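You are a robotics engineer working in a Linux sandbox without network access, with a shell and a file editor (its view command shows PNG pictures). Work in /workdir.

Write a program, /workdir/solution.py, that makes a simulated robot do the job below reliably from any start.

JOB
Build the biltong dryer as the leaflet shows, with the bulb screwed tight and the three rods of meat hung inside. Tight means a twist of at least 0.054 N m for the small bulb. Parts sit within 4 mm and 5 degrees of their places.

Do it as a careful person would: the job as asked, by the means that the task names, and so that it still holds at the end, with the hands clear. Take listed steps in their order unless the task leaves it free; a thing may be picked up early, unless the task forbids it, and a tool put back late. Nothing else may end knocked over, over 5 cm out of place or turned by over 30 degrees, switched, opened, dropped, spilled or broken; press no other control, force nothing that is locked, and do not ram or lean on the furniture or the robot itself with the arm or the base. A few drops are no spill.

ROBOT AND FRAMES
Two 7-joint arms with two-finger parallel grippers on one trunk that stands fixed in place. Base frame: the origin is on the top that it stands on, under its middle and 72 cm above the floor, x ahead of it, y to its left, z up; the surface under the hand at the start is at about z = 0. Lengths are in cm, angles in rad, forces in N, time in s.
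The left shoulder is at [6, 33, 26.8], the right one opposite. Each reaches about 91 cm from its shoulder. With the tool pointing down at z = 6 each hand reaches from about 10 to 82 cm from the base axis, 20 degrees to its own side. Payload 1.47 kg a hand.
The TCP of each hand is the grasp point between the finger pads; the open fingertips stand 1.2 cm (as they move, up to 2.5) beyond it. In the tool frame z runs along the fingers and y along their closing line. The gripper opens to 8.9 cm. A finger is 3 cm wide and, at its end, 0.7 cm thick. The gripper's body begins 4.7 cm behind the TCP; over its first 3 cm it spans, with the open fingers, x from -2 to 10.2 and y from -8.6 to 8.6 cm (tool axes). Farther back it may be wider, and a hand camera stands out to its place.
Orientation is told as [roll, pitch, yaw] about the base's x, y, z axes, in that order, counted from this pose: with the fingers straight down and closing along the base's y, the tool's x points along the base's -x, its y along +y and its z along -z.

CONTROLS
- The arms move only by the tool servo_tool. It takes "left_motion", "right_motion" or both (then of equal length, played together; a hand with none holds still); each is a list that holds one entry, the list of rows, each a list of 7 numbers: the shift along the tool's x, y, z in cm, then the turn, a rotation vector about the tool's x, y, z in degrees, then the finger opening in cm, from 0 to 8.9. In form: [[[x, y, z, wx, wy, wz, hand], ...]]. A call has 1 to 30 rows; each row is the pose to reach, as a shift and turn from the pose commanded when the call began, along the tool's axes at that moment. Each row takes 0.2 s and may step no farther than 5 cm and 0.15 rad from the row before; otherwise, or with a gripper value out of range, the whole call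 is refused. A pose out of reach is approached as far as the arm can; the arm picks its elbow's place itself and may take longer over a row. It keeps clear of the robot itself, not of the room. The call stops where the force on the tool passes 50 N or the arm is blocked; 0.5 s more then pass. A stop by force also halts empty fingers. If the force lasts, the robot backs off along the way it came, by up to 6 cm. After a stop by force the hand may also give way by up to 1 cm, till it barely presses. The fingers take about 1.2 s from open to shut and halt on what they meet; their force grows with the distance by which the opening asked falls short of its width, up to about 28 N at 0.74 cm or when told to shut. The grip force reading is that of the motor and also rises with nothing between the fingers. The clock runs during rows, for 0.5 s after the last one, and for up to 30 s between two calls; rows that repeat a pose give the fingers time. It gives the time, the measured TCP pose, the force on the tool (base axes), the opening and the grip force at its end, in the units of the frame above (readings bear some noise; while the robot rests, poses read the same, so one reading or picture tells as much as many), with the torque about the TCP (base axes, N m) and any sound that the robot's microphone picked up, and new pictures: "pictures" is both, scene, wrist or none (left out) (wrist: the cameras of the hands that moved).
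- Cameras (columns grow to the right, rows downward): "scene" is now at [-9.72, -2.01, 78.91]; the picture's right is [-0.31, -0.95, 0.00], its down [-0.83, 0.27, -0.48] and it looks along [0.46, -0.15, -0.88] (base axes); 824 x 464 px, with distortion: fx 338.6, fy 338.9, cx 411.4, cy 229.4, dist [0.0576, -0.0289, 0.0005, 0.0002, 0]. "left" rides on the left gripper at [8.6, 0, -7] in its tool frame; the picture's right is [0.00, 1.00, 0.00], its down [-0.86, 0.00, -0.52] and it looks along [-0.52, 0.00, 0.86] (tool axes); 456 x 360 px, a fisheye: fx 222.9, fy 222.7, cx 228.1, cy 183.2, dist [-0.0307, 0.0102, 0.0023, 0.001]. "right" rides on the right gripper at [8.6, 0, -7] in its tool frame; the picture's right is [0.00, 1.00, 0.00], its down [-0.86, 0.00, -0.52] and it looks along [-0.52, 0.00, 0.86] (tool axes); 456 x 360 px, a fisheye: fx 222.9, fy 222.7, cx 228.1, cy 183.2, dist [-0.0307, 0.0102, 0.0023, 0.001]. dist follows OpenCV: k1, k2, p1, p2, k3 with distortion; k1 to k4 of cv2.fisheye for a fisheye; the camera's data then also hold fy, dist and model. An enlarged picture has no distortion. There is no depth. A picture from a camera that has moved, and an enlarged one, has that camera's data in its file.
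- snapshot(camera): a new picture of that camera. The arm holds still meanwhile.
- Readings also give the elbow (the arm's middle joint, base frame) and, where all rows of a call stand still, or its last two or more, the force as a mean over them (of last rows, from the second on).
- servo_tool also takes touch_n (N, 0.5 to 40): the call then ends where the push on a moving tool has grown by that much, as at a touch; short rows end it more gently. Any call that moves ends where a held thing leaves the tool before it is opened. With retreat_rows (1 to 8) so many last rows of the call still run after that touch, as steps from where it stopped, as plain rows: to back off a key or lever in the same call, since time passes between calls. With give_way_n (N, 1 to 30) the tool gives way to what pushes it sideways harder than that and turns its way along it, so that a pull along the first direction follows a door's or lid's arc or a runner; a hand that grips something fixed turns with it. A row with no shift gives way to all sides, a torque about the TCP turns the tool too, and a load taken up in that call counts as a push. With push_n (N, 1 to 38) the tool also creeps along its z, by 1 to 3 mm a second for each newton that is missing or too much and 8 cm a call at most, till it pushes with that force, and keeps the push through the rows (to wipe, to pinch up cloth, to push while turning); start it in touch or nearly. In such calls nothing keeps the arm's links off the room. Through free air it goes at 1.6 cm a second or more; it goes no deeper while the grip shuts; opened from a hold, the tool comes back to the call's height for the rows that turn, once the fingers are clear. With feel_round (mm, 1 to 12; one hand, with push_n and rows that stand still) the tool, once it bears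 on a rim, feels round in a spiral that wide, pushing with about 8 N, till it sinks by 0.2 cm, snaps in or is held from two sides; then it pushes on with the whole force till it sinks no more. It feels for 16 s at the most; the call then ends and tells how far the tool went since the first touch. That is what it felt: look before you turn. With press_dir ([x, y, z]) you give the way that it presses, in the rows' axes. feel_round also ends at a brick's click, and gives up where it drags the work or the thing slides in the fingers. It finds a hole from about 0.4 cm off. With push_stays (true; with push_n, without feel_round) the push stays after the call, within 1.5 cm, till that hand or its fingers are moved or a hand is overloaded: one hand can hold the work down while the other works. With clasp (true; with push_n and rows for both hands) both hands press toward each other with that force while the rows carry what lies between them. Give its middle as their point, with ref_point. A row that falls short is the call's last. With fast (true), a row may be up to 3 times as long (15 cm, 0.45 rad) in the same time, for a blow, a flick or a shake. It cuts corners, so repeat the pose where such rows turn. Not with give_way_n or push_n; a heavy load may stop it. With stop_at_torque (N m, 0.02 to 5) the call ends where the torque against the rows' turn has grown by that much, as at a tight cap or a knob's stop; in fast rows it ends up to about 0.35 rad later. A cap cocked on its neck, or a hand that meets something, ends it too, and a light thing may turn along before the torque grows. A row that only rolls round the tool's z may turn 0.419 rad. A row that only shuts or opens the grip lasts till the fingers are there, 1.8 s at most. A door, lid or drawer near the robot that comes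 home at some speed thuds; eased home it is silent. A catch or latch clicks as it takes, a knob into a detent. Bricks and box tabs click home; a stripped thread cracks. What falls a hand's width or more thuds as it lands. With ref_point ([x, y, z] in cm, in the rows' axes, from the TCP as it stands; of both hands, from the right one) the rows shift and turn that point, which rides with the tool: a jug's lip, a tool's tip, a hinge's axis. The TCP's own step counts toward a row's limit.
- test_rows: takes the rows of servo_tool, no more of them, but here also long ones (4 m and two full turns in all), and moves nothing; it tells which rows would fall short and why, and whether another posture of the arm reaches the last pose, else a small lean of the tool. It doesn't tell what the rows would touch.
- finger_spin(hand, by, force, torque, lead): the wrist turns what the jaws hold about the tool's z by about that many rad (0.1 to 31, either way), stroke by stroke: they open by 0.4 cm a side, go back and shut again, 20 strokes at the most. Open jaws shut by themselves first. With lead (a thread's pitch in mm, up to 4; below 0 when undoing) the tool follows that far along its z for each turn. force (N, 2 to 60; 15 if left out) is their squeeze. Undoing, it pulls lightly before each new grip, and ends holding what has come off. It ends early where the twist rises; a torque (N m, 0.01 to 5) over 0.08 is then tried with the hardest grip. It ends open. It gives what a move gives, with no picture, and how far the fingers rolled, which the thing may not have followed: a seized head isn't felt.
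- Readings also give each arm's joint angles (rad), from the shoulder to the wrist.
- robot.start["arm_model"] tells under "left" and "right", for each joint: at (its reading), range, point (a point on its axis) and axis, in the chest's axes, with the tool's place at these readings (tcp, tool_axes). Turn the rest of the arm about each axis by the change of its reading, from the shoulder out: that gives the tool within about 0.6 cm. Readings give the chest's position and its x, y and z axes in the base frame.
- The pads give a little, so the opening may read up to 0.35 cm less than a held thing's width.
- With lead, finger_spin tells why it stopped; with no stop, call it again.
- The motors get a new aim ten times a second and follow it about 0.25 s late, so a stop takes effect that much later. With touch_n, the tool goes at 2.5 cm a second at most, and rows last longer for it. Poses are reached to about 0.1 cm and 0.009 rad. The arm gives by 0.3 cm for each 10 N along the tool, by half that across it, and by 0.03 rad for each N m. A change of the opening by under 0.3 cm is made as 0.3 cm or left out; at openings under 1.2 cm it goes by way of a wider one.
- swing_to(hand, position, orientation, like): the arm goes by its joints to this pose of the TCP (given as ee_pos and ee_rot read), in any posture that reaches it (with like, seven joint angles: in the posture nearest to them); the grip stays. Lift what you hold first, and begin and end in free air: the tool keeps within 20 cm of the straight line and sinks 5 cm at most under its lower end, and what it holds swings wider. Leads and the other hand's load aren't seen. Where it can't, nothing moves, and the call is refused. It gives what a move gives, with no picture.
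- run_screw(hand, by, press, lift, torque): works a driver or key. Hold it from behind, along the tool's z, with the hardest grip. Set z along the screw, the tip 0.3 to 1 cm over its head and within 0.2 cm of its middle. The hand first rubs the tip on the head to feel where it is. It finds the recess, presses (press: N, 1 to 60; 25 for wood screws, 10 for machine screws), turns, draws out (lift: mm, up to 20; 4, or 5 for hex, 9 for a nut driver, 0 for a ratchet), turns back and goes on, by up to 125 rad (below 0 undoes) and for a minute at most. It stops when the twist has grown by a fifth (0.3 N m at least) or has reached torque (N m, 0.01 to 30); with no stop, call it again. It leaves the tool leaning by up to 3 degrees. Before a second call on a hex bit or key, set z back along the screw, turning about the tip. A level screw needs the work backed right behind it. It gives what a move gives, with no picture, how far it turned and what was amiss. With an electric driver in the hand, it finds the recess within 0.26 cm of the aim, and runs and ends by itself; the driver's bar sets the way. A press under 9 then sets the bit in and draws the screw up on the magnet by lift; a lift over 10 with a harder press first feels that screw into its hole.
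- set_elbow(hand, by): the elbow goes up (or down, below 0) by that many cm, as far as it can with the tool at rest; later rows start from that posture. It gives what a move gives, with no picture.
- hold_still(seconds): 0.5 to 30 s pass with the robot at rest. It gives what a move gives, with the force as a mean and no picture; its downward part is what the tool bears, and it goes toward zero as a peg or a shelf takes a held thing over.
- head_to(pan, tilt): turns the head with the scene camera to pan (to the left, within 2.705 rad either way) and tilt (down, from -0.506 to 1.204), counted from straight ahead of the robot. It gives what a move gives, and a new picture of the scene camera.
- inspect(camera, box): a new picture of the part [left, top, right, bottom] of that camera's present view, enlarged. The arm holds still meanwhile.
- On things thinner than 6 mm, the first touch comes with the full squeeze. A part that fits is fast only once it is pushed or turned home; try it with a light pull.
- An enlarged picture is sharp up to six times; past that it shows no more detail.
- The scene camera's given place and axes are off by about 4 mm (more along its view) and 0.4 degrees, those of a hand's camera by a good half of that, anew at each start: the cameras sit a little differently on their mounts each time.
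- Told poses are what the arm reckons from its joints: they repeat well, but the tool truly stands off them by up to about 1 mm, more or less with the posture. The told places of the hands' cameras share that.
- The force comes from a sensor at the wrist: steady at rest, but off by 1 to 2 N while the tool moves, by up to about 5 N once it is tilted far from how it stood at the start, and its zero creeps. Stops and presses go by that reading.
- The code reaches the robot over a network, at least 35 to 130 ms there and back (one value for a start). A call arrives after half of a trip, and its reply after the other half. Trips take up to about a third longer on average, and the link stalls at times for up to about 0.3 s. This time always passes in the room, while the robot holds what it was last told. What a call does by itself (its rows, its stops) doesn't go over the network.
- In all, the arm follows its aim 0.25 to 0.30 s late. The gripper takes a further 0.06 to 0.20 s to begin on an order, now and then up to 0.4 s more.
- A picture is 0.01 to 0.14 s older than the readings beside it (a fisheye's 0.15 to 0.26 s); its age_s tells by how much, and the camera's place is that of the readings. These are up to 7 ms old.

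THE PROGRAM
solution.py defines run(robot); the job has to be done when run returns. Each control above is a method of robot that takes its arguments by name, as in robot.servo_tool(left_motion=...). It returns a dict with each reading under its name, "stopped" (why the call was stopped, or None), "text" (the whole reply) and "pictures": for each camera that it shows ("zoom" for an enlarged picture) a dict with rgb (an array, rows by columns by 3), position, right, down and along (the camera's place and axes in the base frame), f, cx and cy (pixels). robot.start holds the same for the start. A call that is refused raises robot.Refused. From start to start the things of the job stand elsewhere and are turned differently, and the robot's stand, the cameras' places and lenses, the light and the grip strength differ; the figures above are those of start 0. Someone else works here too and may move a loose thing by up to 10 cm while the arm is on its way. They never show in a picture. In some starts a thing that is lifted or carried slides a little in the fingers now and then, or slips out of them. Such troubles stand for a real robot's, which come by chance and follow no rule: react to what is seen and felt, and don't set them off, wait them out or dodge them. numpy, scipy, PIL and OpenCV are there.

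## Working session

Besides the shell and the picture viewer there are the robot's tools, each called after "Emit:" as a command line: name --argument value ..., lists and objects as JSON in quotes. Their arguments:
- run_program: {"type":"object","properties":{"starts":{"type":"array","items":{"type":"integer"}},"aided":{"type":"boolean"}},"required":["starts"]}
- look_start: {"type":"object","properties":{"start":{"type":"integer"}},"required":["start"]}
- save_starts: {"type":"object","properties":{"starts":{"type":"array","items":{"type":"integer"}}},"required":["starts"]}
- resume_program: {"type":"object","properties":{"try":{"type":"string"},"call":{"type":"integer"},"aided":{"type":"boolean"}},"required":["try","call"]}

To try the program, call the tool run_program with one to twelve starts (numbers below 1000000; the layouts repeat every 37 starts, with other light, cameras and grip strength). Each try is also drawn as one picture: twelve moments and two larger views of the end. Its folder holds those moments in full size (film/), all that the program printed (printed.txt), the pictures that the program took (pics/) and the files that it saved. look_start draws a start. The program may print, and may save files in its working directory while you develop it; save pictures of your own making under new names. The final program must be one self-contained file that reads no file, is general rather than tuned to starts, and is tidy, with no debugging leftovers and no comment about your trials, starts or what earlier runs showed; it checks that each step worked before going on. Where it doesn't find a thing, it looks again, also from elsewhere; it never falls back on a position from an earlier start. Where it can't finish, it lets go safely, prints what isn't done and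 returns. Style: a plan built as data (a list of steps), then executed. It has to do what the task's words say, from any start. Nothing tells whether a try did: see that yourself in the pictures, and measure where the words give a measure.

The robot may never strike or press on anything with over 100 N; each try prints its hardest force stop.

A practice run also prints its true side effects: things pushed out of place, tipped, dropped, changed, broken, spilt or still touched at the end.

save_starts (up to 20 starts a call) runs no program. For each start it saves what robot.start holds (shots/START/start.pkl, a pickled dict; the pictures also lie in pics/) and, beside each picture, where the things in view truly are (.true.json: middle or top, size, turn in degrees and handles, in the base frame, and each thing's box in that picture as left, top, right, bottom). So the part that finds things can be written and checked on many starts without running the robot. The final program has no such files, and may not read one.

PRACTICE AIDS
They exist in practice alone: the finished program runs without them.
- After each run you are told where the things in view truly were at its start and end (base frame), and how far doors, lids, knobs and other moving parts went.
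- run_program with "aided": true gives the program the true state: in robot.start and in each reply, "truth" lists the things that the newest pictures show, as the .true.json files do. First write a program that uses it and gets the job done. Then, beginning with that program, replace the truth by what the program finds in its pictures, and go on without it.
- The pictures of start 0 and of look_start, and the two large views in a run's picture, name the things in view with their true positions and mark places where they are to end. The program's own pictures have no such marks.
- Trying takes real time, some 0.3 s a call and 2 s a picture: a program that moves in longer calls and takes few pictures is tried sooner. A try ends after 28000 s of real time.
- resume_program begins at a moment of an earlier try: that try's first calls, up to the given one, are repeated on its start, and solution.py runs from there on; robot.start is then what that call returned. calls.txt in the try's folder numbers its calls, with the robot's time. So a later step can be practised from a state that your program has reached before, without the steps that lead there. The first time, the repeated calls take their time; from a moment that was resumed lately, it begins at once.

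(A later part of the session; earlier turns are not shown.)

```bash
cd /workdir; cat src/40_hand.py src/55_plan.py src/90_run.py; cat dev/body_swing.py; cat dev/y.sh dev/z.sh dev/final.sh
```

```text
# ---------------------------------------------------------------- cameras and arms

INNERMOST, INNERMOST_VIEW = 22.0, 26.0
LOWEST_WRIST = 16.0
WOUND = 1.0
ELBOW_ROOM, ELBOW_DRIFT = 14.0, 0.7


class Camera:
    def __init__(self, robot, name, doubt):
        self.robot, self.name = robot, name
        self.mount = Estimate(np.eye(4), doubt)
        self.lens = Picture(robot.start['pictures'][name], self.mount)
        self.told = self.lens.told

    def box_round(self, points):
        """The box of the present view that holds the points."""
        rows, columns = self.lens.rgb.shape[:2]
        size = np.array([columns, rows])
        pixels = np.clip(self.lens.pixels(apply(inverse(self.told @ self.mount.pose), points)), 0, size)
        half = np.maximum(np.ptp(pixels, axis=0) / 2, size / 12)
        middle = np.clip((pixels.min(axis=0) + pixels.max(axis=0)) / 2, half, size - half)
        return [int(value) for value in (*(middle - half), *(middle + half))]

    def point(self, pan, tilt_down):
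        """Turns the head that carries this camera."""
        self.told = Picture(self.robot.head_to(pan=pan, tilt=tilt_down)['pictures'][self.name], self.mount).told

    def take(self, points=None, screens=()):
        """A picture of the whole view, or one enlarged round the points."""
        if points is None:
            data = self.robot.snapshot(camera=self.name)['pictures'][self.name]
        else:
            data = self.robot.inspect(camera=self.name, box=self.box_round(points))['pictures']['zoom']
        return Picture(data, self.mount, None, screens)


class Hand:
    """One arm with its gripper. Its aim is the pose last commanded, its pose the one measured."""

    def __init__(self, robot, side):
        self.robot, self.side = robot, side
        self.outward = 1 if side == 'left' else -1
        self.shoulder = np.array([6.0, 33.0 * self.outward])
        self.camera = Camera(robot, side, (0.25, 0.25, 0.5, 0.005, 0.005, 0.005))
        self.camera_place = inverse(self.told_pose(robot.start)) @ self.camera.told
        self.opening = OPEN
        self.read(robot.start)
        self.aim = self.pose

    def told_pose(self, reply):
        rotation = Rotation.from_euler('xyz', reply[self.side + '_ee_rot']).as_matrix()
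        return make_pose(reply[self.side + '_ee_pos'], rotation) @ DOWN

    def read(self, reply):
        self.reply = reply
        self.pose = self.told_pose(reply)
        self.camera.told = self.pose @ self.camera_place
        self.width = reply[self.side + '_grip_width']
        self.joints = reply[self.side + '_joint angles']
        self.elbow = np.array(reply[self.side + '_elbow'])
        self.fell_short = any('out of reach' in key for key in reply)
        self.blocked = 'blocked' in (reply.get('stopped') or '')
        if any('leant' in key for key in reply): print('LEANT', [key for key in reply if 'leant' in key], self.elbow, self.joints)  #DBG

    def placed(self):
        return [(self.pose, solid) for solid in gripper_solids(round(float(np.clip(self.width, 0, OPEN)), 1))]

    def arm(self):
        """The hand, the forearm and the upper arm as solids."""
        ball = np.array(circle(6, 0, 8) + circle(4, 4.5, 8) + circle(4, -4.5, 8))
        ends = (apply(self.pose, (0, 0, -28)), (*self.shoulder, 27))
        links = [Solid(np.vstack([ball + self.elbow, ball + end])) for end in ends]
        return self.placed() + [(np.eye(4), link) for link in links]

    def motion(self, poses):
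        rows, last = [], np.zeros(3)
        for pose in poses:
            change = difference(self.aim, pose)
            either_way = (change[3:], change[3:] - 2 * PI * unit(change[3:]))
            last = min(either_way, key=lambda vector: np.linalg.norm(vector - last))
            rows.append([*map(float, change[:3]), *map(float, np.degrees(last)), float(self.opening)])
        return {self.side + '_motion': [rows]}

    def follow(self, poses, **options):
        """Moves through the poses; returns whether nothing stopped the hand."""
        poses = [row for start, end in zip([self.aim, *poses], poses) for row in straight(start, end, 4.8)]
        for first in range(0, len(poses), 30):
            batch = poses[first:first + 30]
            self.read(self.robot.servo_tool(**self.motion(batch), **options))
            error = difference(batch[-1], self.pose)
            stopped = self.reply['stopped'] or self.fell_short
            strayed = np.linalg.norm(error[:3]) > 0.15 or np.linalg.norm(error[3:]) > 0.01
            self.aim = self.pose if stopped or strayed else nudged(batch[-1], 0.3 * error)
            if stopped:
                return False
        return True

    def retrace(self, poses):
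        """Goes back to the first of the poses from wherever among them the hand is."""
        nearest = np.argmin([separation(self.aim, pose, 10) for pose in poses])
        return self.line(poses[max(nearest - 1, 0)]) and self.follow(poses[:nearest][::-1])

    def line(self, goal, step=3.0, **options):
        return self.follow(straight(self.aim, goal, step), **options)

    def grip(self, opening):
        self.opening = opening
        self.follow([self.aim])

    @property
    def wound(self):
        """Whether the upper arm has turned so far about itself that the shoulder may come to its end."""
        return abs(self.joints[2]) > WOUND

    def raise_elbow(self, allowed=0.4):
        """Keeps the arm from winding up, as long as that can be done with the tool at rest."""
        if allowed < abs(self.joints[2]) < PI / 2:
            self.read(self.robot.set_elbow(hand=self.side, by=30))
            print('   elbow', self.side, self.elbow, self.joints[2], self.reply['stopped'])  #DBG

    def cruise(self, poses, wall):
        """Follows poses through free air. The elbow drifts sideways as the wrist rolls, so near the wall, which lies
        at that y, it is raised again every few rows."""
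        while poses:
            count = int(np.clip((self.elbow[1] - wall - 4) / ELBOW_DRIFT, 5, 30))
            if not self.follow(poses[:count]):
                return False
            poses = poses[count:]
            if self.elbow[1] - wall < ELBOW_ROOM: print('   near wall %.1f' % (self.elbow[1] - wall), self.joints[2], count)  #DBG
            if self.elbow[1] - wall < ELBOW_ROOM:
                self.raise_elbow(0.1)
        self.raise_elbow()
        return True

    def swing(self, goal):
        """Goes by the joints into the arm's plain posture at the goal, straying on the way. Returns whether it went."""
        bearing, _, _, roll, _, _ = self.polar(goal)
        plain = [-self.outward * bearing, -0.6, 0.0, 2.2, 0.0, 1.5, self.outward * (roll - PI)]
        angles = Rotation.from_matrix((goal @ inverse(DOWN))[:3, :3]).as_euler('xyz')
        print('   swing', self.side, self.joints)  #DBG
        try:
            self.read(self.robot.swing_to(hand=self.side, position=goal[:3, 3].tolist(), orientation=angles.tolist(),
                                          like=list(map(float, plain))))
        except self.robot.Refused:
            print('   swung not')  #DBG
            return False
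        self.aim = self.pose
        print('   swung', self.joints, self.reply['stopped'])  #DBG
        return not self.reply['stopped']

    def polar(self, pose):
        """Bearing and radius from the shoulder, height, the wrist's roll and the two leans."""
        x, y = pose[:2, 3] - self.shoulder
        bearing, yaw = math.atan2(y, x), heading(pose @ inverse(DOWN))
        leans = rotvec(pose @ inverse(DOWN) @ turn(z=-yaw))[:2]
        return np.array([bearing, math.hypot(x, y), pose[2, 3], (yaw - bearing) % (2 * PI), *leans])

    def strain(self, pose):
        """How awkward a pose is for the wrist and the shoulder; infinite where it is hopeless."""
        roll, wrist = self.polar(pose)[3], apply(pose, (0, 0, -25))
        radius = np.linalg.norm(wrist[:2] - self.shoulder)
        if min(roll, 2 * PI - roll) < 0.3 or not 19 < radius < 76 or wrist[2] < LOWEST_WRIST:
            return math.inf
        return 1.5 * max(0.0, abs(roll - PI) - 2.1) + 0.15 * max(0.0, 26 - radius, radius - 68)

    def viewpoint(self, target, bearing, elevation, reach):
        """The pose that puts the camera on that bearing and elevation from the target, clear of the fingers, but so far
        from the shoulder that the elbow does not stick out behind."""
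        eye = np.add(target, reach * np.array([math.cos(bearing) * math.cos(elevation),
                                               math.sin(bearing) * math.cos(elevation), math.sin(elevation)]))
        pose = shift(*eye) @ tool_pose((0, 0, 0), bearing + PI, elevation - 1.25) @ shift(-8.6, 0, 7)
        outwards = pose[:2, 3] - self.shoulder
        return shift(*unit(outwards) * max(0.0, INNERMOST_VIEW - np.linalg.norm(outwards))) @ pose

    def sweep(self, start, goal, bulge=0.0):
        """Poses round the shoulder from start to goal, bulging outwards by so much, that never roll the wrist
        through its stop."""
        first, last = self.polar(start), self.polar(goal)
        close_by = np.linalg.norm(start[:2, 3] - self.aim[:2, 3]) < 12
        if close_by and np.allclose(start[:3, :3], self.aim[:3, :3], atol=0.05):
            roll = PI + self.outward * self.joints[6]
            first[3] = roll + wrap(first[3] - roll)
        span = last - first
        length = math.hypot(span[0] * (max(first[1], last[1]) + max(bulge, 0)), abs(span[1]) + PI * abs(bulge), span[2])
        count = max(1, math.ceil(max(length / 4.0, math.hypot(span[0] + span[3], span[4], span[5]) / 0.13)))
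        poses = []
        for share in np.arange(1, count + 1) / count:
            bearing, radius, z, roll, lean_x, lean_y = first + share * span
            radius = max(radius + bulge * math.sin(PI * share), min(radius, INNERMOST))
            place = self.shoulder + radius * np.array([math.cos(bearing), math.sin(bearing)])
            poses.append(shift(*place, z) @ turn(lean_x, lean_y) @ turn(z=bearing + roll) @ DOWN)
        return poses

    def way(self, start, goal, height, lead, bulge):
        """Straight up to the height, lead cm towards the goal, on round the shoulder, and straight down."""
        above_start, above_goal = (shift(z=max(0.0, height - pose[2, 3])) @ pose for pose in (start, goal))
        ahead = shift(*lead * unit(above_goal[:2, 3] - above_start[:2, 3])) @ above_start
        across = [above_start] + straight(above_start, ahead, 2.0) + self.sweep(ahead, above_goal, bulge)
        return straight(start, above_start, 4.0), across, [above_goal] + straight(above_goal, goal, 4.0)

    def reaches(self, poses):
        picks = np.unique(np.linspace(0, len(poses) - 1, 30).round().astype(int))
        reply = self.robot.test_rows(**self.motion([poses[k] for k in picks]))
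        if 'every row is in reach' not in reply['text']: print('   no reach:', str([v for k, v in reply.items() if 'short' in k])[:150])  #DBG
        return 'every row is in reach' in reply['text']


# ---------------------------------------------------------------- the plan

ALONG, ACROSS = (0, PI), (PI / 2, -PI / 2)
ALL_ROUND = np.arange(24) * PI / 12
LEANS = (0.0, 0.26, -0.26, 0.52, -0.52)


@dataclass
class Hold:
    """The opening before, the width held, the opening after; grips are (cost, the tool's pose in the part's axes)."""
    opening: float
    width: float
    release: float
    grips: list


def pinch(spot, width, yaw, lean=0.0):
    """The tool's pose whose fingers, shut to that width, reach down to the spot."""
    return tool_pose(np.add(spot, (0, 0, finger_reach(width) * math.cos(lean) + 1.55 * abs(math.sin(lean)))), yaw, lean)


def pinches(spot, width, yaws, leans=(0.0,), cost=0.0):
    return [(cost + 2 * abs(lean), pinch(spot, width, yaw, lean)) for yaw in yaws for lean in leans]


def steep_pinches(spot, width, yaws):
    """Grips for a thing that lies on its side."""
    return [(cost, grip @ shift(z=-1.1)) for cost, grip in pinches(spot, width, yaws, (0.8, -0.8, 1.05, -1.05), 3.0)]


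def wall_pinches(side):
    """Grips on the dish's long wall and short wall on that side."""
    return (pinches((0, side * 2.7, 1.0), 0.3, ALONG, LEANS)
            + pinches((side * 4.4, 0, 1.0), 0.3, ACROSS, LEANS, cost=0.3)
            + steep_pinches((side * 4.4, 0, 0.4), 0.3, ACROSS))


def from_below(kind, grips):
    return [(cost, kind.flip @ grip) for cost, grip in grips]


HOLDS = {
    BULB: Hold(4.5, 2.56, 4.5, pinches((0, 0, 2.2), 2.56, ALL_ROUND, (0.0, 0.17, -0.17))
               + pinches((0, 0, 3.0), 2.56, ALL_ROUND, cost=1.5)),
    GUARD: Hold(7.2, 5.05, 6.5, pinches((0, 0, 3.6), 5.05, ALL_ROUND, LEANS)
                + steep_pinches((0, 0, 2.2), 5.05, ALL_ROUND)),
    DISH: Hold(2.6, 0.3, 1.6, wall_pinches(-1) + wall_pinches(1)),
    BOARD: Hold(3.0, 1.2, 2.6, pinches((0, 0, 11.9), 1.2, ACROSS) + pinches((0, 0, 13.0), 1.2, ACROSS, cost=3.0)),
    PANE: Hold(2.8, 0.8, 2.2, pinches((0, 0, 10.6), 0.8, ACROSS) + pinches((0, 0, 11.9), 0.8, ACROSS, cost=3.0)),
    ROD: Hold(2.0, 0.8, 1.25, [(abs(roll), shift(z=ROD_AXIS) @ turn(y=roll) @ pinch((0, 0, -1.25), 0.8, yaw))
                              for roll in (0, 0.25, -0.25, 0.42, -0.42) for yaw in ACROSS]),
    LID: Hold(7.4, 5.5, 7.0, pinches((0, 0, 1.78), 5.5, ALL_ROUND, LEANS)),
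    FAN: Hold(7.5, 5.55, 7.0, pinches((0, 0, 0.95), 5.55, ALL_ROUND, LEANS)
              + steep_pinches((0, 0, 0.5), 5.55, ALL_ROUND)),
}
UNDERSIDES = {
    GUARD: Hold(7.2, 5.05, 6.5, from_below(GUARD, pinches((0, 0, 4.4), 5.05, ALL_ROUND, LEANS))),
    DISH: Hold(7.6, 5.55, 7.0, from_below(DISH, pinches((0, 0, 0.8), 5.55, ALONG, LEANS))),
    FAN: Hold(6.5, 4.3, 5.8, from_below(FAN, pinches((0, 0, 1.85), 4.3, ALL_ROUND, LEANS))),
}
HANDOVER = (36.0, 0.0, 32.0)


@dataclass
class Step:
    """place is the part's pose on its host. Counted from there, the part comes among others at the height entry, meets
    what takes it at the height mouth, and is in below the height play. A snug part has less room there than can be
    seen; short is where the fingers must stop; twist is in N m."""
    name: str
    kind: Kind
    place: np.ndarray
    entry: float
    mouth: float
    play: float = 0.5
    host: Kind = BASE
    snug: bool = False
    short: float = 0.0
    twist: float = 0.0


PLAN = [
    Step('screw in the bulb', BULB, shift(z=3.1), 1.3, 1.3, 1.05, twist=0.08),
    Step('set the guard over the bulb', GUARD, shift(z=DECK), 5.8, 0.6, 0.25),
    Step('set the left dish in its pocket', DISH, shift(0, POCKET_Y, 1.0), 1.4, 1.4, 1.05, short=0.45),
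    Step('set the right dish in its pocket', DISH, shift(0, -POCKET_Y, 1.0), 1.4, 1.4, 1.05, short=0.45),
    Step('stand the right board in its slot', BOARD, shift(0, -SLOT_Y, 1.05) @ turn(z=-PI / 2), 3.0, 1.4, snug=True),
    Step('stand the left board in its slot', BOARD, shift(0, SLOT_Y, 1.05) @ turn(z=PI / 2), 3.0, 1.4, snug=True),
    Step('slide the far pane down its grooves', PANE, shift(GROOVE, 0, DECK), 13.4, 13.4, snug=True),
    Step('slide the near pane down its grooves', PANE, shift(-GROOVE, 0, DECK), 13.4, 13.4, snug=True),
    Step('hang the far rod in its notches', ROD, shift(NOTCH, 0, 5.2), 10.6, 1.4),
    Step('hang the near rod in its notches', ROD, shift(-NOTCH, 0, 5.2), 10.6, 1.4),
    Step('hang the middle rod in its notches', ROD, shift(0, 0, 5.2), 10.6, 1.4),
    Step('put on the lid', LID, shift(z=15.1), 0.8, 0.8, 0.33),
    Step('set the fan in the collar', FAN, shift(z=1.85), 1.35, 1.35, 0.7, host=LID),
]


def run(robot):
    builder, steps = Builder(robot), list(PLAN)
    try:
        builder.survey()
        while steps:
            builder.perform(steps[0])
            steps.pop(0)
        print('The dryer is built.')
    except Exception as reason:
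        print(f'Stopped: {reason}. Not done: {"; ".join(step.name for step in steps)}.')
    builder.stand_back()
def run(robot):
    import time
    for k in range(60):
        r = robot.inspect(camera='scene', box=[340, 120, 560, 280])
        if k == 0: print(r['truth'] if not isinstance(r['truth'], list) else [t for t in r['truth'] if 'rod of' in t['name']][:1])
        T = r['truth']['things'] if isinstance(r['truth'], dict) else r['truth']
        print(' ', r['time_s'], [np.round(t['centre'], 2).tolist() for t in sorted(T, key=lambda t: t['centre'][0]) if 'rod of' in t['name']])
        if k % 15 == 14: robot.hold_still(seconds=30)
#!/bin/bash
# experiment build: y.sh < body
cd /workdir; cat src/*.py dev/spy.py - > solution.py; python3 -m py_compile solution.py
#!/bin/bash
# step build: z.sh FIRST LAST [run folder to resume from]
cd /workdir; python3 -c "import sys;print(open('dev/body.py').read()%($1,$2,'$3'))" | dev/y.sh
if [ -n "$3" ]; then python3 -c "import pickle;print('resume at call',pickle.load(open('runs/$3/state_%02d.pkl'%$1,'rb'))['calls'])"; fi
#!/bin/bash
# final build: concatenates the sources without the debug lines
cd /workdir
python3 - <<'PY'
import glob, re
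parts = []
for name in sorted(glob.glob('src/*.py')):
    lines = [line for line in open(name).read().split('\n') if not line.rstrip().endswith('#DBG')]
    parts.append('\n'.join(lines).strip('\n'))
open('solution.py', 'w').write('\n\n\n'.join(parts) + '\n')
PY
python3 -m py_compile solution.py && wc solution.py && awk 'length > 120' solution.py | wc -l
```

```bash
cd /workdir; cat src/30_seeing.py src/45_kinds.py
```

```text
# ---------------------------------------------------------------- fitting shapes to pictures

NEAR = (0.12, 0.08, 0.05, 0.03, 0.0, 0.0)
WIDE = (0.6, 0.45, 0.3, 0.2) + NEAR
FIXED = (0,) * 6
HOP = (0.3, 0.3, 0.4, 0.08, 0.08, 0.04)
PERFECT = 0.85


class Estimate:
    """A pose that a fit may adjust. Spread is its doubt along and about its own axes; 0 holds an axis fixed."""

    def __init__(self, pose, spread=FIXED):
        self.pose = pose
        self.doubt(spread)

    def doubt(self, spread):
        self.prior, self.spread = self.pose, np.array(spread, float)


class Body(Estimate):
    def __init__(self, shape, pose, spread=FIXED):
        super().__init__(pose, spread)
        self.shape = shape

    def placed(self):
        return [(self.pose, solid) for solid in self.shape.solids]


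class Picture:
    """The camera's true pose is the told one, corrected by its mount and by the slack of this one standpoint."""

    def __init__(self, data, mount, slack=None, screens=()):
        self.data, self.mount, self.screens = data, mount, list(screens)
        self.slack = slack or Estimate(np.eye(4))
        axes = Rotation.from_matrix(np.array([data['right'], data['down'], data['along']]).T).as_matrix()
        self.told = make_pose(data['position'], axes)
        self.rgb = np.asarray(data['rgb'], np.float32)
        self.smoothed = {}

    @property
    def pose(self):
        return self.told @ self.mount.pose @ self.slack.pose

    def pixels(self, local):
        """Pixels of points in the camera's axes."""
        data, depth = self.data, np.maximum(local[..., 2], 1e-3)
        x, y = local[..., 0] / depth, local[..., 1] / depth
        if data.get('model') == 'fisheye':
            radius = np.maximum(np.hypot(x, y), 1e-9)
            angle = np.arctan(radius)
            scale = angle * np.polyval(np.r_[data['dist'][::-1], 1], angle ** 2) / radius
            x, y = x * scale, y * scale
        elif data.get('model') == 'radial':
            k1, k2, p1, p2, k3 = data['dist']
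            square = np.minimum(x * x + y * y, 2.5)
            scale = np.polyval([k3, k2, k1, 1], square)
            x, y = (x * scale + 2 * p1 * x * y + p2 * (square + 2 * x * x),
                    y * scale + 2 * p2 * x * y + p1 * (square + 2 * y * y))
        columns, rows = data['f'] * x + data['cx'], data.get('fy', data['f']) * y + data['cy']
        return np.stack([columns, rows], axis=-1) - PIXEL_ORIGIN

    def project(self, points):
        return self.pixels(apply(inverse(self.pose), points))

    def within(self, pixels, margin=3):
        rows, columns = self.rgb.shape[:2]
        inside = ((pixels > margin) & (pixels < (columns - margin, rows - margin))).all(axis=-1)
        if self.data.get('model') == 'fisheye':
            inside &= np.linalg.norm(pixels - (self.data['cx'], self.data['cy']), axis=-1) < 0.49 * columns
        return inside

    def shows(self, points, solids=()):
        eye = self.pose[:3, 3]
        seen, rays = self.within(self.project(points)), unit(points - eye)
        for pose, solid in itertools.chain(self.screens, solids):
            middle = apply(pose, solid.middle) - eye
            near = np.flatnonzero(seen & ((rays @ middle) ** 2 > middle @ middle - solid.radius ** 2))
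            if len(near) and not solid.glass:
                back = inverse(pose)
                seen[near] = ~solid.hides(apply(back, points[near]), apply(back, eye))
        return seen

    def sample(self, pixels, blur=0.6):
        blur = round(blur * 2) / 2
        if blur not in self.smoothed:
            self.smoothed[blur] = cv2.GaussianBlur(self.rgb, (0, 0), blur)
        grid = pixels.reshape(len(pixels), -1, 2).astype(np.float32)
        values = cv2.remap(self.smoothed[blur], grid, None, cv2.INTER_LINEAR, borderMode=cv2.BORDER_REPLICATE)
        return values.reshape(*pixels.shape[:-1], 3)


class Trace:
    """The edge pieces of one body in one picture, and how they move across themselves with the poses."""

    def __init__(self, body, picture, solids):
        self.body, self.picture = body, picture
        to_camera = inverse(picture.pose) @ body.pose
        middles, halves = body.shape.edges(inverse(to_camera)[:3, 3])
        span = picture.project(apply(body.pose, middles + halves)) - picture.project(apply(body.pose, middles - halves))
        keep = picture.shows(apply(body.pose, middles), solids) & (np.linalg.norm(span, axis=1) > 1.2)
        self.points, self.span = middles[keep], span[keep]
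        local = apply(to_camera, self.points)
        self.pixels = picture.pixels(local)
        self.normal = unit(self.span[:, ::-1] * (1, -1))
        slope = np.stack([((picture.pixels(local + step) - self.pixels) * self.normal).sum(axis=1)
                          for step in np.eye(3) * 1e-3], axis=1) / 1e-3
        own = slope @ to_camera[:3, :3]
        self.by_body = np.hstack([own, np.cross(self.points, own)])
        self.by_camera = -np.hstack([slope, np.cross(local, slope)])
        self.scale = np.linalg.norm(slope, axis=1)
        self.noise = np.hypot(0.35, 0.025 * self.scale)

    def profiles(self, reach, step):
        """Offsets across the pieces (px) and the picture's edge strength there, from 0 to 1."""
        count = math.ceil(reach / step) + 2
        offsets = np.arange(-count, count + 1) * step
        along = np.linspace(-0.4, 0.4, 7)[None, None, :, None] * self.span[:, None, None, :]
        across = offsets[None, :, None, None] * self.normal[:, None, None, :]
        colour = self.picture.sample(self.pixels[:, None, None, :] + across + along, max(0.6, 0.7 * step)).mean(axis=2)
        change = np.linalg.norm(colour[:, 2:] - colour[:, :-2], axis=2) / (2 * step) * max(1.0, step)
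        change *= 160 / (colour[:, 1:-1].mean(axis=2) + 60)
        return offsets[1:-1], change ** 2 / (change ** 2 + FAINT_EDGE ** 2) * (0.75 + 0.25 * change / (change + 25))

    def match(self, reach):
        """For each piece the offset (px) of the likeliest edge within about reach cm, and its strength."""
        width = np.maximum(reach * self.scale, 2 * self.noise)
        step = max(0.5, float(np.median(width)) / 8)
        offsets, strength = self.profiles(2 * float(np.percentile(width, 80)), step)
        before, at, after = strength[:, :-2], strength[:, 1:-1], strength[:, 2:]
        peak = (at >= before) & (at > after)
        place = offsets[1:-1] + step * 0.5 * (before - after) / np.minimum(before - 2 * at + after, -1e-9)
        best = np.argmax(peak * at * np.exp(-0.5 * (np.where(peak, place, 0) / width[:, None]) ** 2), axis=1)
        rows = np.arange(len(best))
        return np.where(peak, place, 0)[rows, best], (peak * at)[rows, best], width


def traces(bodies, pictures, scenery=()):
    solids = [entry for body in (*bodies, *scenery) for entry in body.placed()]
    found = [Trace(body, picture, solids) for body in bodies for picture in pictures]
    return [trace for trace in found if len(trace.points)]


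def adjust(bodies, pictures, scenery=(), reaches=NEAR):
    """Moves every free estimate so that the bodies' edges lie on the pictures' edges."""
    free = {id(e): e for e in (*bodies, *(p.mount for p in pictures), *(p.slack for p in pictures)) if e.spread.any()}
    column = {key: 6 * k for k, key in enumerate(free)}
    if not free:
        return
    stiffness = np.concatenate([1 / np.maximum(e.spread, 1e-6) ** 2 for e in free.values()])
    for reach in reaches:
        equations = []
        for trace in traces(bodies, pictures, scenery):
            slope = np.zeros((len(trace.points), len(stiffness)))
            for estimate, part in ((trace.body, trace.by_body), (trace.picture.mount, trace.by_camera),
                                   (trace.picture.slack, trace.by_camera)):
                if id(estimate) in column:
                    slope[:, column[id(estimate)]:column[id(estimate)] + 6] = part
            equations.append((slope, *trace.match(reach), trace.noise))
        if not equations:
            return
        slope, offset, strength, width, noise = map(np.concatenate, zip(*equations))
        pull = np.concatenate([difference(e.pose, e.prior) for e in free.values()])
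        change = np.zeros(len(stiffness))
        for tight in (1.0, 0.7, 0.5, 0.5):
            miss = (offset - slope @ change) / np.maximum(width * tight, noise)
            weight = strength / (1 + miss ** 2 / 2) ** 2 / (2 * noise) ** 2
            change = np.linalg.solve(slope.T @ (slope * weight[:, None]) + np.diag(stiffness),
                                     slope.T @ (weight * offset) + stiffness * pull)
        for key, estimate in free.items():
            estimate.pose = nudged(estimate.pose, change[column[key]:column[key] + 6])


def support(body, pictures, scenery=()):
    """The share of the body's edge pieces in view that lie on an edge, and their number."""
    hits = []
    for trace in traces([body], pictures, scenery):
        offset, strength, _ = trace.match(0.0)
        hits += list((np.abs(offset) < 1.6 * trace.noise) & (strength > 0.35))
    return (float(np.mean(hits)) if hits else 0.0), len(hits)


def likely_changes(found, spans, count):
    """The changes within the spans that put most pieces on edges, best first."""
    steps = 11 if np.count_nonzero(spans) > 2 else 16
    axes = [np.linspace(-span, span, 2 * steps + 1) if span else [0.0] for span in spans]
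    grid = np.stack(np.meshgrid(*axes, indexing='ij'), axis=-1)
    score = np.zeros(grid.shape[:-1])
    for trace in found:
        slope = trace.by_body
        travel = np.abs(slope) @ spans
        step = max(0.7, float(np.median(travel)) / steps / 3)
        offsets, strength = trace.profiles(min(float(travel.max()), 60 * step), step)
        strength = ndimage.uniform_filter1d(ndimage.maximum_filter1d(strength, 3, axis=1), 3, axis=1)
        moved = grid.astype(np.float32) @ slope.T.astype(np.float32)
        index = np.clip(np.rint((moved - offsets[0]) / step), 0, len(offsets) - 1)
        score += strength[np.arange(len(slope)), index.astype(int)].sum(axis=-1)
    peaks = np.flatnonzero(score == ndimage.maximum_filter(score, 3))
    return grid.reshape(-1, 6)[peaks[np.argsort(-score.ravel()[peaks])[:count]]]


def locate(body, pictures, spans, scenery=(), tries=3, hops=16):
    """Searches round the body's pose, up to the spans along its own axes, and fits it. From the best fit it hops
    about at random, so as not to stay on the wrong one of two edges that run close together. Returns the support."""
    spans, start, dice = np.array(spans, float), body.pose, np.random.default_rng(0)

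    def fit(pose, reaches):
        body.pose = pose
        adjust([body], pictures, scenery, reaches)
        share, pieces = support(body, pictures, scenery)
        share *= pieces / (pieces + 12)
        moved = np.abs(difference(start, body.pose))[spans > 0] / spans[spans > 0]
        return share - 0.04 * min(1.0, np.linalg.norm(moved)), share, body.pose

    found = traces([body], pictures, scenery)
    changes = likely_changes(found, spans, tries) if found else []
    best = max((fit(nudged(start, change), NEAR) for change in (np.zeros(6), *changes)), key=lambda result: result[0])
    for _ in range(hops):
        if best[1] < PERFECT:
            result = fit(nudged(best[2], dice.normal(size=6) * np.minimum(body.spread, HOP)), WIDE[2:])
            best = result if result[0] > best[0] + 0.015 else best
    _, share, body.pose = best
    return share


class TopView:
    """The pictures laid on the level z: their colours, and their edges as strength and twice the direction."""

    def __init__(self, pictures, solids, xs, ys, z):
        points = np.stack(np.broadcast_arrays(xs[:, None], ys[None, :], z), axis=-1)
        self.layers, self.views, edges = [], np.full(points.shape[:2], 0.5), 0j
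        for picture in pictures:
            rays = picture.pose[:3, 3] - points
            seen = unit(rays)[..., 2] > 0.55
            seen[seen] = picture.shows(points[seen], solids)
            if seen.any():
                per_cell = picture.data['f'] * (xs[1] - xs[0]) / np.median(np.linalg.norm(rays[seen], axis=1))
                colour = picture.sample(picture.project(points), max(0.6, 0.4 * per_cell))
                along_x, along_y = np.gradient(colour, axis=(0, 1))
                change = ((along_y - 1j * along_x) ** 2).sum(axis=2) * (160 / (colour.mean(axis=2) + 60)) ** 2
                edges = edges + seen * change / (np.abs(change) + CLEAR_EDGE ** 2)
                self.layers.append((seen, (colour[..., 2] - colour[..., 0]) / (colour[..., 2] + colour[..., 0] + 10)))
                self.views += seen
        self.edges = (edges / self.views).astype(np.complex64)

    def tinted(self, tint):
        inside = sum(seen * np.clip(0.5 + np.minimum(cool - tint[0], tint[1] - cool) / 0.06, 0, 1)
                     for seen, cool in self.layers)
        return (inside / self.views).astype(np.float32)


def search(shape, pictures, scenery, area, floor, turns, attitudes=()):
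    """Scores and poses at which the shape's upper side fits the pictures best, upright or in one of the attitudes.
    Upright, it repeats so often in a full turn."""
    radius = max(np.linalg.norm(apply(attitude, shape.corners)[:, :2], axis=1).max()
                 for attitude in (np.eye(4), *attitudes))
    cell = 0.3 if radius < 8 else 0.5
    rim = math.ceil(radius / cell) + 1
    xs, ys = (np.arange(low - rim * cell, high + rim * cell, cell) for low, high in area)
    rows, columns = len(xs) - 2 * rim, len(ys) - 2 * rim
    solids = [entry for body in scenery for entry in body.placed()]
    view = functools.cache(lambda z: TopView(pictures, solids, xs, ys, floor + z))
    tinted = functools.cache(lambda z, tint: view(z).tinted(tint))

    def under(field, point, spin):
        place = complex(*point[:2]) * spin / cell
        return field[rim + round(place.real):, rim + round(place.imag):][:rows, :columns]

    def spots(attitude, repeats, count):
        middles, halves = shape.edges(apply(inverse(attitude), (0, 0, 1e4)))
        middles, halves = apply(attitude, middles), unit(halves @ attitude[:3, :3].T)
        level = np.abs(halves[:, 2]) < 0.8
        pieces = list(zip(middles[level], unit(halves[level, :2]) @ (1, 1j)))
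        patches = [(tint, apply(attitude, point)) for tint, point in shape.patches]
        best, best_yaw = np.zeros((rows, columns)), np.zeros((rows, columns))
        for yaw in np.arange(0, 2 * PI / repeats, 1.5 * cell / radius) if repeats else [0.0]:
            spin = np.exp(1j * yaw)
            edges = sum(under(view(round(2 * point[2]) / 2).edges, point, spin)
                        * complex(direction * spin).conjugate() ** 2 for point, direction in pieces).real / len(pieces)
            colours = sum(under(tinted(round(point[2]), tint), point, spin) for tint, point in patches) / len(patches)
            best_yaw[edges * colours > best] = yaw
            best = np.maximum(best, edges * colours)
        peaks = np.argwhere((best == ndimage.maximum_filter(best, 7)) & (best > 0))
        return [(best[i, j], shift(xs[rim + i], ys[rim + j], floor) @ turn(z=best_yaw[i, j]) @ attitude)
                for i, j in sorted(peaks, key=lambda peak: -best[tuple(peak)])[:count]]

    return spots(np.eye(4), turns, 10) + [spot for attitude in attitudes for spot in spots(attitude, 1, 2)]


# ---------------------------------------------------------------- kinds of things

FLAT = (1, 1, 0.05, 0.002, 0.002, 0.05)
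LOOSE = (1, 1, 0.4, 0.12, 0.12, 0.1)
SEATED = (0.4, 0.4, 0.15, 0.02, 0.02, 0.02)
TIPPING_STEP = 0.15


@dataclass(eq=False)
class Kind:
    """turns is how often the shape repeats in a full turn (0: round); a holder has contents, with their poses in it;
    match is the least rating at which such a thing counts as found; tipping is how far it may be tipped about its
    x and y and still be taken."""
    name: str
    shape: Shape
    turns: int
    doubt: tuple
    floor: float = 0.0
    contents: tuple = ()
    match: float = 0.085
    tipping: tuple = (0.0, 0.0)

    @property
    def top(self):
        return shift(z=self.shape.corners[:, 2].max())

    @property
    def flip(self):
        """The change that stands such a thing on its head, or back on its feet."""
        return self.top @ turn(y=PI)

    def likenesses(self):
        """The turns that leave such a thing looking the same."""
        count = self.turns or 24
        return [turn(z=2 * PI * k / count) for k in range(count)]

    def nearest_alike(self, pose, other):
        """Of the poses that look like this one, the one turned most like the other."""
        return min((pose @ likeness for likeness in self.likenesses()),
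                   key=lambda alike: np.linalg.norm(difference(alike, other)[3:]))

    def attitudes(self):
        """How such a thing may lie tipped after a fall."""
        about_x, about_y = (round(most / TIPPING_STEP) for most in self.tipping)
        poses = []
        for i, j in itertools.product(range(-about_x, about_x + 1), range(-about_y * (self.turns == 1), about_y + 1)):
            if 0 < math.hypot(i, j) < max(about_x, about_y) + 0.5:
                lean = turn(i * TIPPING_STEP, j * TIPPING_STEP)
                corners = apply(lean, self.shape.corners)
                poses.append(shift(*-corners[:, :2].mean(axis=0), -corners[:, 2].min()) @ lean)
        return poses


BASE = Kind('base', base_shape(), 2, FLAT)
BULB = Kind('bulb', bulb_shape(), 0, SEATED)
GUARD = Kind('guard', guard_shape(), 0, LOOSE, MAT / 2, tipping=(0, PI))
DISH = Kind('dish', dish_shape(), 2, LOOSE, MAT / 2, tipping=(1.65, 1.2))
BOARD = Kind('end board', board_shape(), 1, SEATED, tipping=(0.3, 1.05))
PANE = Kind('pane', pane_shape(), 2, SEATED, tipping=(0.3, 1.05))
ROD = Kind('rod', rod_shape(), 2, (0.4, 0.4, 0.15, 0.02, 0, 0.02))
LID = Kind('lid', lid_shape(), 2, (1, 1, 0.4, 0.04, 0.04, 0.1), MAT, tipping=(0.9, 0.9))
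FAN = Kind('fan', fan_shape(), 0, LOOSE, MAT / 2, tipping=(0, PI))
LEAFLET = Kind('leaflet', leaflet_shape(), 1, FLAT)
RACK = Kind('rack', rack_shape(), 1, FLAT, match=0.07, contents=(
    (BULB, shift(-4.4, -4.0, 0.8)), (PANE, shift(1.0, 0, MAT)), (PANE, shift(5.2, 0, MAT)),
    (BOARD, shift(9.6, 0, MAT)), (BOARD, shift(14.2, 0, MAT))))
STAND = Kind('rod stand', stand_shape(), 1, FLAT, match=0.07, contents=tuple(
    (ROD, shift(x, 0, 3.6)) for x in (5.0, 9.2, 13.4)))


class Thing(Body):
    """Its riders stand in or on it and go where it goes. Its guesses are where searches for it have ended so far."""

    def __init__(self, kind, pose=np.eye(4), holder=None):
        super().__init__(kind.shape, pose)
        self.kind, self.holder, self.tried_grips, self.guesses = kind, holder, [], []
        self.built = self.lost = self.handled = False
        self.riders = [Thing(member, pose @ seat, self) for member, seat in kind.contents]

    def doubt(self, spread):
        super().doubt(spread)
        if spread is not FIXED and not self.kind.turns:
            self.spread[5] = 0

    @property
    def corners(self):
        return apply(self.pose, self.shape.corners)

    @property
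    def group(self):
        return [self] + self.riders

    def whole(self):
        """A stand-in that has the shape of this thing with its riders."""
        stand_in = copy.copy(self)
        stand_in.shape = Shape()
        for member in self.group:
            stand_in.shape.include(member.shape, inverse(self.pose) @ member.pose)
        stand_in.doubt(self.kind.doubt)
        return stand_in

    def suppose(self, pose):
        """Puts a stand-in at the pose, to be fitted from there."""
        self.pose = pose
        self.doubt(LOOSE if tipped(pose) else self.kind.doubt)

    def odds(self, pose):
        """How likely it is there: less so tipped, far from where it fell, or where it has been sought in vain."""
        letdowns = sum(distance(pose, guess) < 2.5 and alignment(pose, guess) > 0.85 for guess in self.guesses)
        rolled = np.linalg.norm(pose[:2, 3] - self.pose[:2, 3]) if self.handled and not self.guesses else 0.0
        return 0.5 ** (tipped(pose) + letdowns) / (1 + (rolled / 20) ** 2)

    def move_to(self, pose):
        motion = pose @ inverse(self.pose)
        for member in self.group:
            member.pose = motion @ member.pose

    def ride(self, holder):
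        if self.holder:
            self.holder.riders.remove(self)
        if holder:
            holder.riders.append(self)
        self.holder = holder
```

```bash
cd /workdir; cat src/50_bench.py; cat dev/spy.py dev/body.py
```

```text
# ---------------------------------------------------------------- the bench: what stands where

TABLE = ((-2, 72), (-78, 78))
TABLE_TOP, WALL = block(200, 200, -10, 0), block(200, 10, 0, 100, y=-10)
PARKED, OVER_ALL, OVER_PARTS = 36.0, 31.0, 22.0
WALL_BEHIND_STAND, WALL_BESIDE_BASE = 17.5, 53.0
# Ways round: how far to go straight at first, and how far to swing out.
DETOURS = ((0, 0), (0, -7), (0, -14), (10, 0), (0, 8))
SLACK = (0.04, 0.04, 0.04, 0.001, 0.001, 0.001)
WANTED = (RACK, STAND, LEAFLET, LID, FAN, DISH, DISH, GUARD)
# Views for the left hand, mirrored for the right: offset from the base's middle, bearing, elevation, distance.
FIRST_VIEWS = (((0, 0, 2), -1.3, 1.1, 32), ((0, 27, 0), -PI / 2, 1.15, 41), ((20, 36, 0), 0, 1.2, 41),
               ((-2, 38, 0), PI / 2, 1.3, 41), ((0, 0, 2), 1.3, 1.0, 32))
MORE_VIEWS = (((-10, 25, 0), 0, 1.05, 43), ((30, 40, 0), -PI / 2, 1.3, 41), ((5, 55, 0), -0.8, 1.2, 41),
              ((-12, 55, 0), 0, 1.05, 43), ((10, 25, 0), 0.8, 1.3, 41))


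class GiveUp(Exception):
    """The job cannot go on."""


class Mishap(Exception):
    """This attempt at a step has failed."""


def robot_mounts():
    shape = Shape()
    for y in (33, -33):
        shape.lathe((6.5, 0), (6.5, 1.2), frame=shift(6, y))
        shape.lathe((4.8, 1.2), (4.8, 32), frame=shift(6, y))
    shape.lathe((5.2, 0), (5.2, 4.6))
    shape.solids += [block(10, 3, 4.5, 9.2, x=-2.3), Solid(rectangle(2.2, 1.8, 9) + rectangle(2.2, 1.8, 72, x=-13))]
    return Body(shape, np.eye(4))


def as_told(picture):
    """The same picture, with nothing about its camera left to adjust."""
    return Picture(picture.data, Estimate(picture.mount.pose), None, picture.screens)


class Bench:
    def __init__(self, robot):
        self.robot = robot
        self.hands = [Hand(robot, 'left'), Hand(robot, 'right')]
        self.scene = Camera(robot, 'scene', (0.5, 0.5, 1.0, 0.008, 0.008, 0.008))
        self.mounts = robot_mounts()
        self.wall = TABLE[1][0]
        self.base = Thing(BASE)
        self.things = []
        self.safe_height = OVER_ALL

    def all(self, kind):
        return [thing for thing in self.things if thing.kind is kind]

    def other(self, hand):
        return self.hands[1 - self.hands.index(hand)]

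    def scenery(self, *without):
        return [self.mounts] + [thing for thing in self.things if thing not in without]

    def obstacles(self, hand, *without):
        placed = [entry for body in self.scenery(*without) for entry in body.placed()]
        return as_obstacles(placed + self.other(hand).arm() + [(np.eye(4), TABLE_TOP), (shift(y=self.wall), WALL)])

    def take(self, camera, points=None):
        return camera.take(points, [entry for hand in self.hands for entry in hand.arm()])

    def routes(self, hand, start, goal, points, obstacles):
        """Ways to the goal on which the points, riding with the tool, pass everything: low and roomy ones first."""
        for margin in (1.5, 0.5):
            detours = list(DETOURS if distance(start, goal) > 15 else DETOURS[:1])
            for height in max(self.safe_height, min(start[2, 3], goal[2, 3])) + np.arange(0, 40, 2.0):
                for detour in list(detours):
                    rise, across, fall = hand.way(start, goal, height, *detour)
                    tested = [across[-1], *across[bool(detour[0]):]]
                    if clearance(points, tested, obstacles, margin + 0.1, margin) > margin:
                        detours.remove(detour)
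                        yield [start] + rise + across + fall

    def ways(self, hand, goal, points, obstacles):
        """The routes from here that the arm can make."""
        return filter(hand.reaches, self.routes(hand, hand.aim, goal, points, obstacles))

    def travel(self, hand, goal, points, obstacles):
        """Follows the first way to the goal; where the arm gets stuck after all, goes back and follows the next."""
        for way in self.ways(hand, goal, points, obstacles):
            if hand.cruise(way, self.wall):
                return True
            say(hand, '   travel stop')  #DBG
            if not ((hand.fell_short or hand.blocked) and hand.retrace(way)):
                break
        print('   travel not possible', hand.side, where(goal @ inverse(DOWN)))  #DBG
        return False

    def visit(self, hand, goal):
        """Takes the empty hand to a pose. Returns whether it got there."""
        return self.travel(hand, goal, gripper_skin(hand.opening), self.obstacles(hand))

    def view(self, hand, offset, bearing, elevation, reach):
        target = self.base.pose[:3, 3] + np.multiply(offset, (1, hand.outward, 1))
        return self.visit(hand, hand.viewpoint(target, bearing * hand.outward, elevation, reach))

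    def park(self, hand):
        """Puts the hand aside, high up, where its camera sees the base between the fingers, and unwinds the arm."""
        x, y = self.base.pose[:2, 3] + (0, 35 * hand.outward)
        aheads = [hand.shoulder[0] + math.sqrt(max(radius ** 2 - (y - hand.shoulder[1]) ** 2, 18 ** 2))
                  for radius in (28, 32, 37)]
        goals = [tool_pose((ahead, y, PARKED), math.atan2(-35 * hand.outward, x - ahead), -0.35) for ahead in aheads]
        there = any(separation(hand.pose, goal, 15) < 3 for goal in goals)
        if not (there or any(self.visit(hand, goal) for goal in goals)):
            hand.line(shift(z=max(0.0, PARKED - hand.aim[2, 3])) @ hand.aim)
            if hand.pose[2, 3] < OVER_ALL or not hand.swing(goals[0]):
                raise GiveUp(f'the {hand.side} hand cannot get out of the way')
        if hand.wound and hand.swing(hand.aim):
            hand.raise_elbow()
        if hand.opening != OPEN:
            hand.grip(OPEN)

    def seek(self, thing, pictures, area=TABLE, attitudes=()):
        """Puts the thing where it matches the pictures best, clear of all others, upright or in one of the attitudes.
        Returns whether it matches anywhere."""
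        kind, stand_in, scenery = thing.kind, thing.whole(), self.scenery(*thing.group)
        others = as_obstacles([entry for body in scenery for entry in body.placed()])
        upper = kind.shape.skin[kind.shape.skin[:, 2] > 0.6 * kind.shape.skin[:, 2].max()]
        footprint = np.vstack([upper * (1, 1, share) + (0, 0, 0.8) for share in (0.4, 1.0)])
        spots = search(stand_in.shape, pictures, scenery, area, kind.floor, kind.turns, attitudes)
        spots.sort(key=lambda spot: -spot[0])
        twins = [other.pose @ kind.top for other in self.all(kind) if other is not thing]
        spots = [(score, pose) for score, pose in spots if all(distance(pose @ kind.top, twin) > 3 for twin in twins)]
        matches, lengthwise = [], (0, 0.15 * kind.shape.corners[:, 1].max(), 0, 0, 0, 0)
        # A tipped thing leans on others, and is so easily imagined that it has to fit better.
        for is_tipped, count, overlap, least in ((False, 3, 0.05, 0.0), (True, 24, 1.0, 0.42)):
            possible = ((score, pose) for score, pose in spots if tipped(pose) == is_tipped and score > kind.match
                        and clearance(footprint, [pose], others, 0.0) > -overlap)
            for score, pose in itertools.islice(possible, count):
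                stand_in.suppose(pose)
                adjust([stand_in], pictures, scenery, WIDE)
                share = locate(stand_in, pictures, lengthwise, scenery, 1, 0)
                print('   cand', kind.name, '%.2f %.2f' % (score, share), where(stand_in.pose))  #DBG
                buried = is_tipped and clearance(kind.top[None, :3, 3] / 2, [stand_in.pose], others) < 0
                if score * share > kind.match and share > least and not buried:
                    matches.append((thing.odds(stand_in.pose) * score * share ** 2, stand_in.pose))
        if matches:
            thing.move_to(kind.nearest_alike(max(matches, key=lambda match: match[0])[1], thing.pose))
            self.things += [member for member in thing.group if member not in self.things]
        return bool(matches)

    def landings(self, thing):
        """How a thing may have come to rest after a fall: upright on something near, or tipped, on the table or on
        something low."""
        tops, grounds = {2}, {0}
        for pose, solid in (entry for other in self.things if other not in thing.group for entry in other.placed()):
            corners = apply(pose, solid.corners)
            (*low, _), (*high, top) = corners.min(axis=0), corners.max(axis=0)
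            aside = np.abs(np.clip(thing.pose[:2, 3], low, high) - thing.pose[:2, 3]).max()
            if aside < 8 and 2 < top < OVER_PARTS:
                tops.add(round(top - thing.kind.floor))
            if aside < 1 and 2 < top < 4 and solid.radius > 8:
                grounds.add(round(top - thing.kind.floor))
        return ([shift(z=top) for top in sorted(tops)]
                + [shift(z=ground) @ attitude for ground in grounds for attitude in thing.kind.attitudes()])

    def find_base(self):
        for pan, tilt_down in ((None, None), (0.0, 1.1), (-0.5, 1.0), (0.5, 1.0)):
            if pan is not None:
                self.scene.point(pan, tilt_down)
            if self.seek(self.base, [as_told(self.take(self.scene))], ((10, 60), (-45, 45))):
                return
        raise GiveUp('the base is nowhere to be seen')

    def calibrate(self, pictures):
        """Finds how the cameras sit on their mounts, from their views of the base."""
        base = self.base
        base.doubt(FLAT)
        for span in (2.4, 2.4, 0.8):
            for picture in pictures:
                seen, view = Body(base.shape, base.pose, (1, 1, 1, 0.008, 0.008, 0.02)), as_told(picture)
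                locate(seen, [view], (span, span, span, 0, 0, 0), tries=4)
                picture.slack = Estimate(np.eye(4), SLACK)
                picture.slack.pose = inverse(view.pose) @ base.pose @ inverse(seen.pose) @ view.pose
            adjust([base], pictures)
            print('calib', where(base.pose), [('%.2f' % support(base, [p])[0], np.abs(difference(np.eye(4), p.slack.pose)[:3]).max().round(2).item()) for p in pictures])  #DBG
        for estimate in (base, self.scene.mount, *(hand.camera.mount for hand in self.hands)):
            estimate.doubt(FIXED)

    def tour(self, views):
        """Lets each hand look round its side. Returns the close pictures of the base and the wide ones."""
        close, wide = [], []
        self.park(self.hands[1])
        for hand in self.hands:
            for offset, bearing, elevation, reach in views:
                if self.view(hand, offset, bearing, elevation, reach):
                    if reach < 35:
                        close.append(self.take(hand.camera, self.base.corners))
                    else:
                        wide.append(self.take(hand.camera))
            self.park(hand)
            close.append(self.take(hand.camera, self.base.corners))
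        return close + [self.take(self.scene, self.base.corners)], wide + [self.take(self.scene)]

    def fence(self):
        """Allows for a wall on the right, just beyond the things that stand there."""
        stands = self.all(STAND)
        wall = stands[0].pose[1, 3] - WALL_BEHIND_STAND if stands else self.base.pose[1, 3] - WALL_BESIDE_BASE
        self.wall = min(wall, *(thing.corners[:, 1].min() - 0.3 for thing in self.things))

    def survey(self):
        self.find_base()
        self.fence()
        close, wide = self.tour(FIRST_VIEWS)
        self.calibrate(close)
        missing = [thing for thing in map(Thing, WANTED) if not self.seek(thing, wide)]
        self.fence()
        if missing:
            wide += self.tour(MORE_VIEWS)[1]
            for thing in missing:
                self.seek(thing, wide)
            self.fence()
        self.safe_height = 0.0 if all(map(self.all, (RACK, STAND, LEAFLET))) else OVER_ALL


import pickle as _pickle
_LOG = []
_take = Camera.take
def _spy_take(self, points=None, screens=()):
    p = _take(self, points, screens)
    _LOG.append(dict(camera=self.name, data={k: v for k, v in p.data.items()}, tag=_TAG[0], mount=self.mount.pose.copy(),
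                     screens=[(a,b.corners) for a,b in screens], hands={h.side: (h.pose.copy(), h.width) for h in _HANDS}))
    with open('shot_%03d.pkl' % len(_LOG), 'wb') as f: _pickle.dump(_LOG[-1], f)
    p.number = len(_LOG)
    return p
Camera.take = _spy_take
_HANDS = []; _TAG = ['']
_init = Hand.__init__
def _spy_init(self, *a):
    _init(self, *a); _HANDS[:] = [h for h in _HANDS if h.side != self.side] + [self]
Hand.__init__ = _spy_init
np.set_printoptions(precision=3, suppress=True, linewidth=200)
def say(h, tag=''):
    r = h.reply; s = h.side
    print(tag, r['time_s'], r[s + '_ee_pos'], 'F', r[s + '_contact_force'], 'T', r[s + '_ft_torque'], 'w', h.width, (r['stopped'] or '').split('): ')[-1][:40],
          [str(v)[:200] for k, v in r.items() if 'reach' in k] or '', h.joints if any('reach' in k for k in r) else '')
def where(p): return '(%.2f %.2f %.2f y%.1f t%.1f)' % (*p[:3, 3], math.degrees(heading(p)), math.degrees(tilt(p)))

_out = open('log.txt', 'w')
_print = print
def print(*a, **k):
    _print(*a, **k, file=_out); _out.flush()
    if not str(a[0]).startswith((' ', '==', 'calib')): _print(*a, **k)
def tilt(pose): return math.acos(np.clip(pose[2, 2], -1, 1))
FIRST, LAST, STATE = %s, %s, %r
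class _Counter:
    def __init__(s, robot): s._r = robot; s.n = 0; s.start = robot.start; s.Refused = robot.Refused
    def __getattr__(s, k):
        f = getattr(s._r, k)
        def g(**kw):
            s.n += 1; return f(**kw)
        return g
def _dump(b, name):
    import sys
    ids = {id(t): k for k, t in enumerate(b.things)}
    st = dict(things=[(t.kind.name, t.pose, t.built, ids.get(id(t.holder))) for t in b.things], wall=b.wall, calls=b.robot.n, start=b.robot.start, told=b.scene.told,
              mounts=[c.mount.pose for c in (b.scene, b.hands[0].camera, b.hands[1].camera)], hands=[(h.aim, h.opening, h.reply) for h in b.hands])
    _pickle.dump(st, open(name, 'wb'))
def _load(robot, name):
    st = _pickle.load(open(name, 'rb')); robot.start = st['start']; robot.n = st['calls']; b = Builder(robot)
    kinds = {k.name: k for k in (BASE, BULB, GUARD, DISH, BOARD, PANE, ROD, LID, FAN, LEAFLET, RACK, STAND)}
    for n, pose, place, _ in st['things']:
        t = Thing(kinds[n], pose); t.riders = []; t.built = place is not None and place is not False; b.things.append(t)
    for t, (_, _, _, h) in zip(b.things, st['things']):
        if h is not None: t.ride(b.things[h])
    b.base = b.all(BASE)[0]; b.wall = st['wall'] if 'wall' in st else st['room'][1][:, 1].max()
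    for c, m in zip((b.scene, b.hands[0].camera, b.hands[1].camera), st['mounts']): c.mount.pose = m; c.mount.doubt(FIXED)
    for h, (aim, op, rep) in zip(b.hands, st['hands']): h.aim, h.opening = aim, op; h.read(rep)
    b.safe_height = 0.0; b.scene.told = st.get('told', b.scene.told)
    return b
def run(robot):
    import time
    robot = _Counter(robot)
    if STATE: b = _load(robot, '/workdir/runs/' + STATE + '/state_%%02d.pkl' %% FIRST)
    else:
        b = Builder(robot); b.survey()
        for t in b.things: print(' ',t.kind.name, where(t.pose))
    for k in range(FIRST, LAST):
        _dump(b, 'state_%%02d.pkl' %% k); print('== step', k, PLAN[k].name, 'calls', robot.n, 'cpu %%.0f' %% time.process_time(), [h.joints[2] for h in b.hands]); _TAG[0] = str(k)
        try: b.perform(PLAN[k])
        except GiveUp as e: print('GIVE UP', k, e); b.stand_back(); return
    _dump(b, 'state_%%02d.pkl' %% LAST); print('== end calls', robot.n)
    if LAST == len(PLAN): b.stand_back()
```

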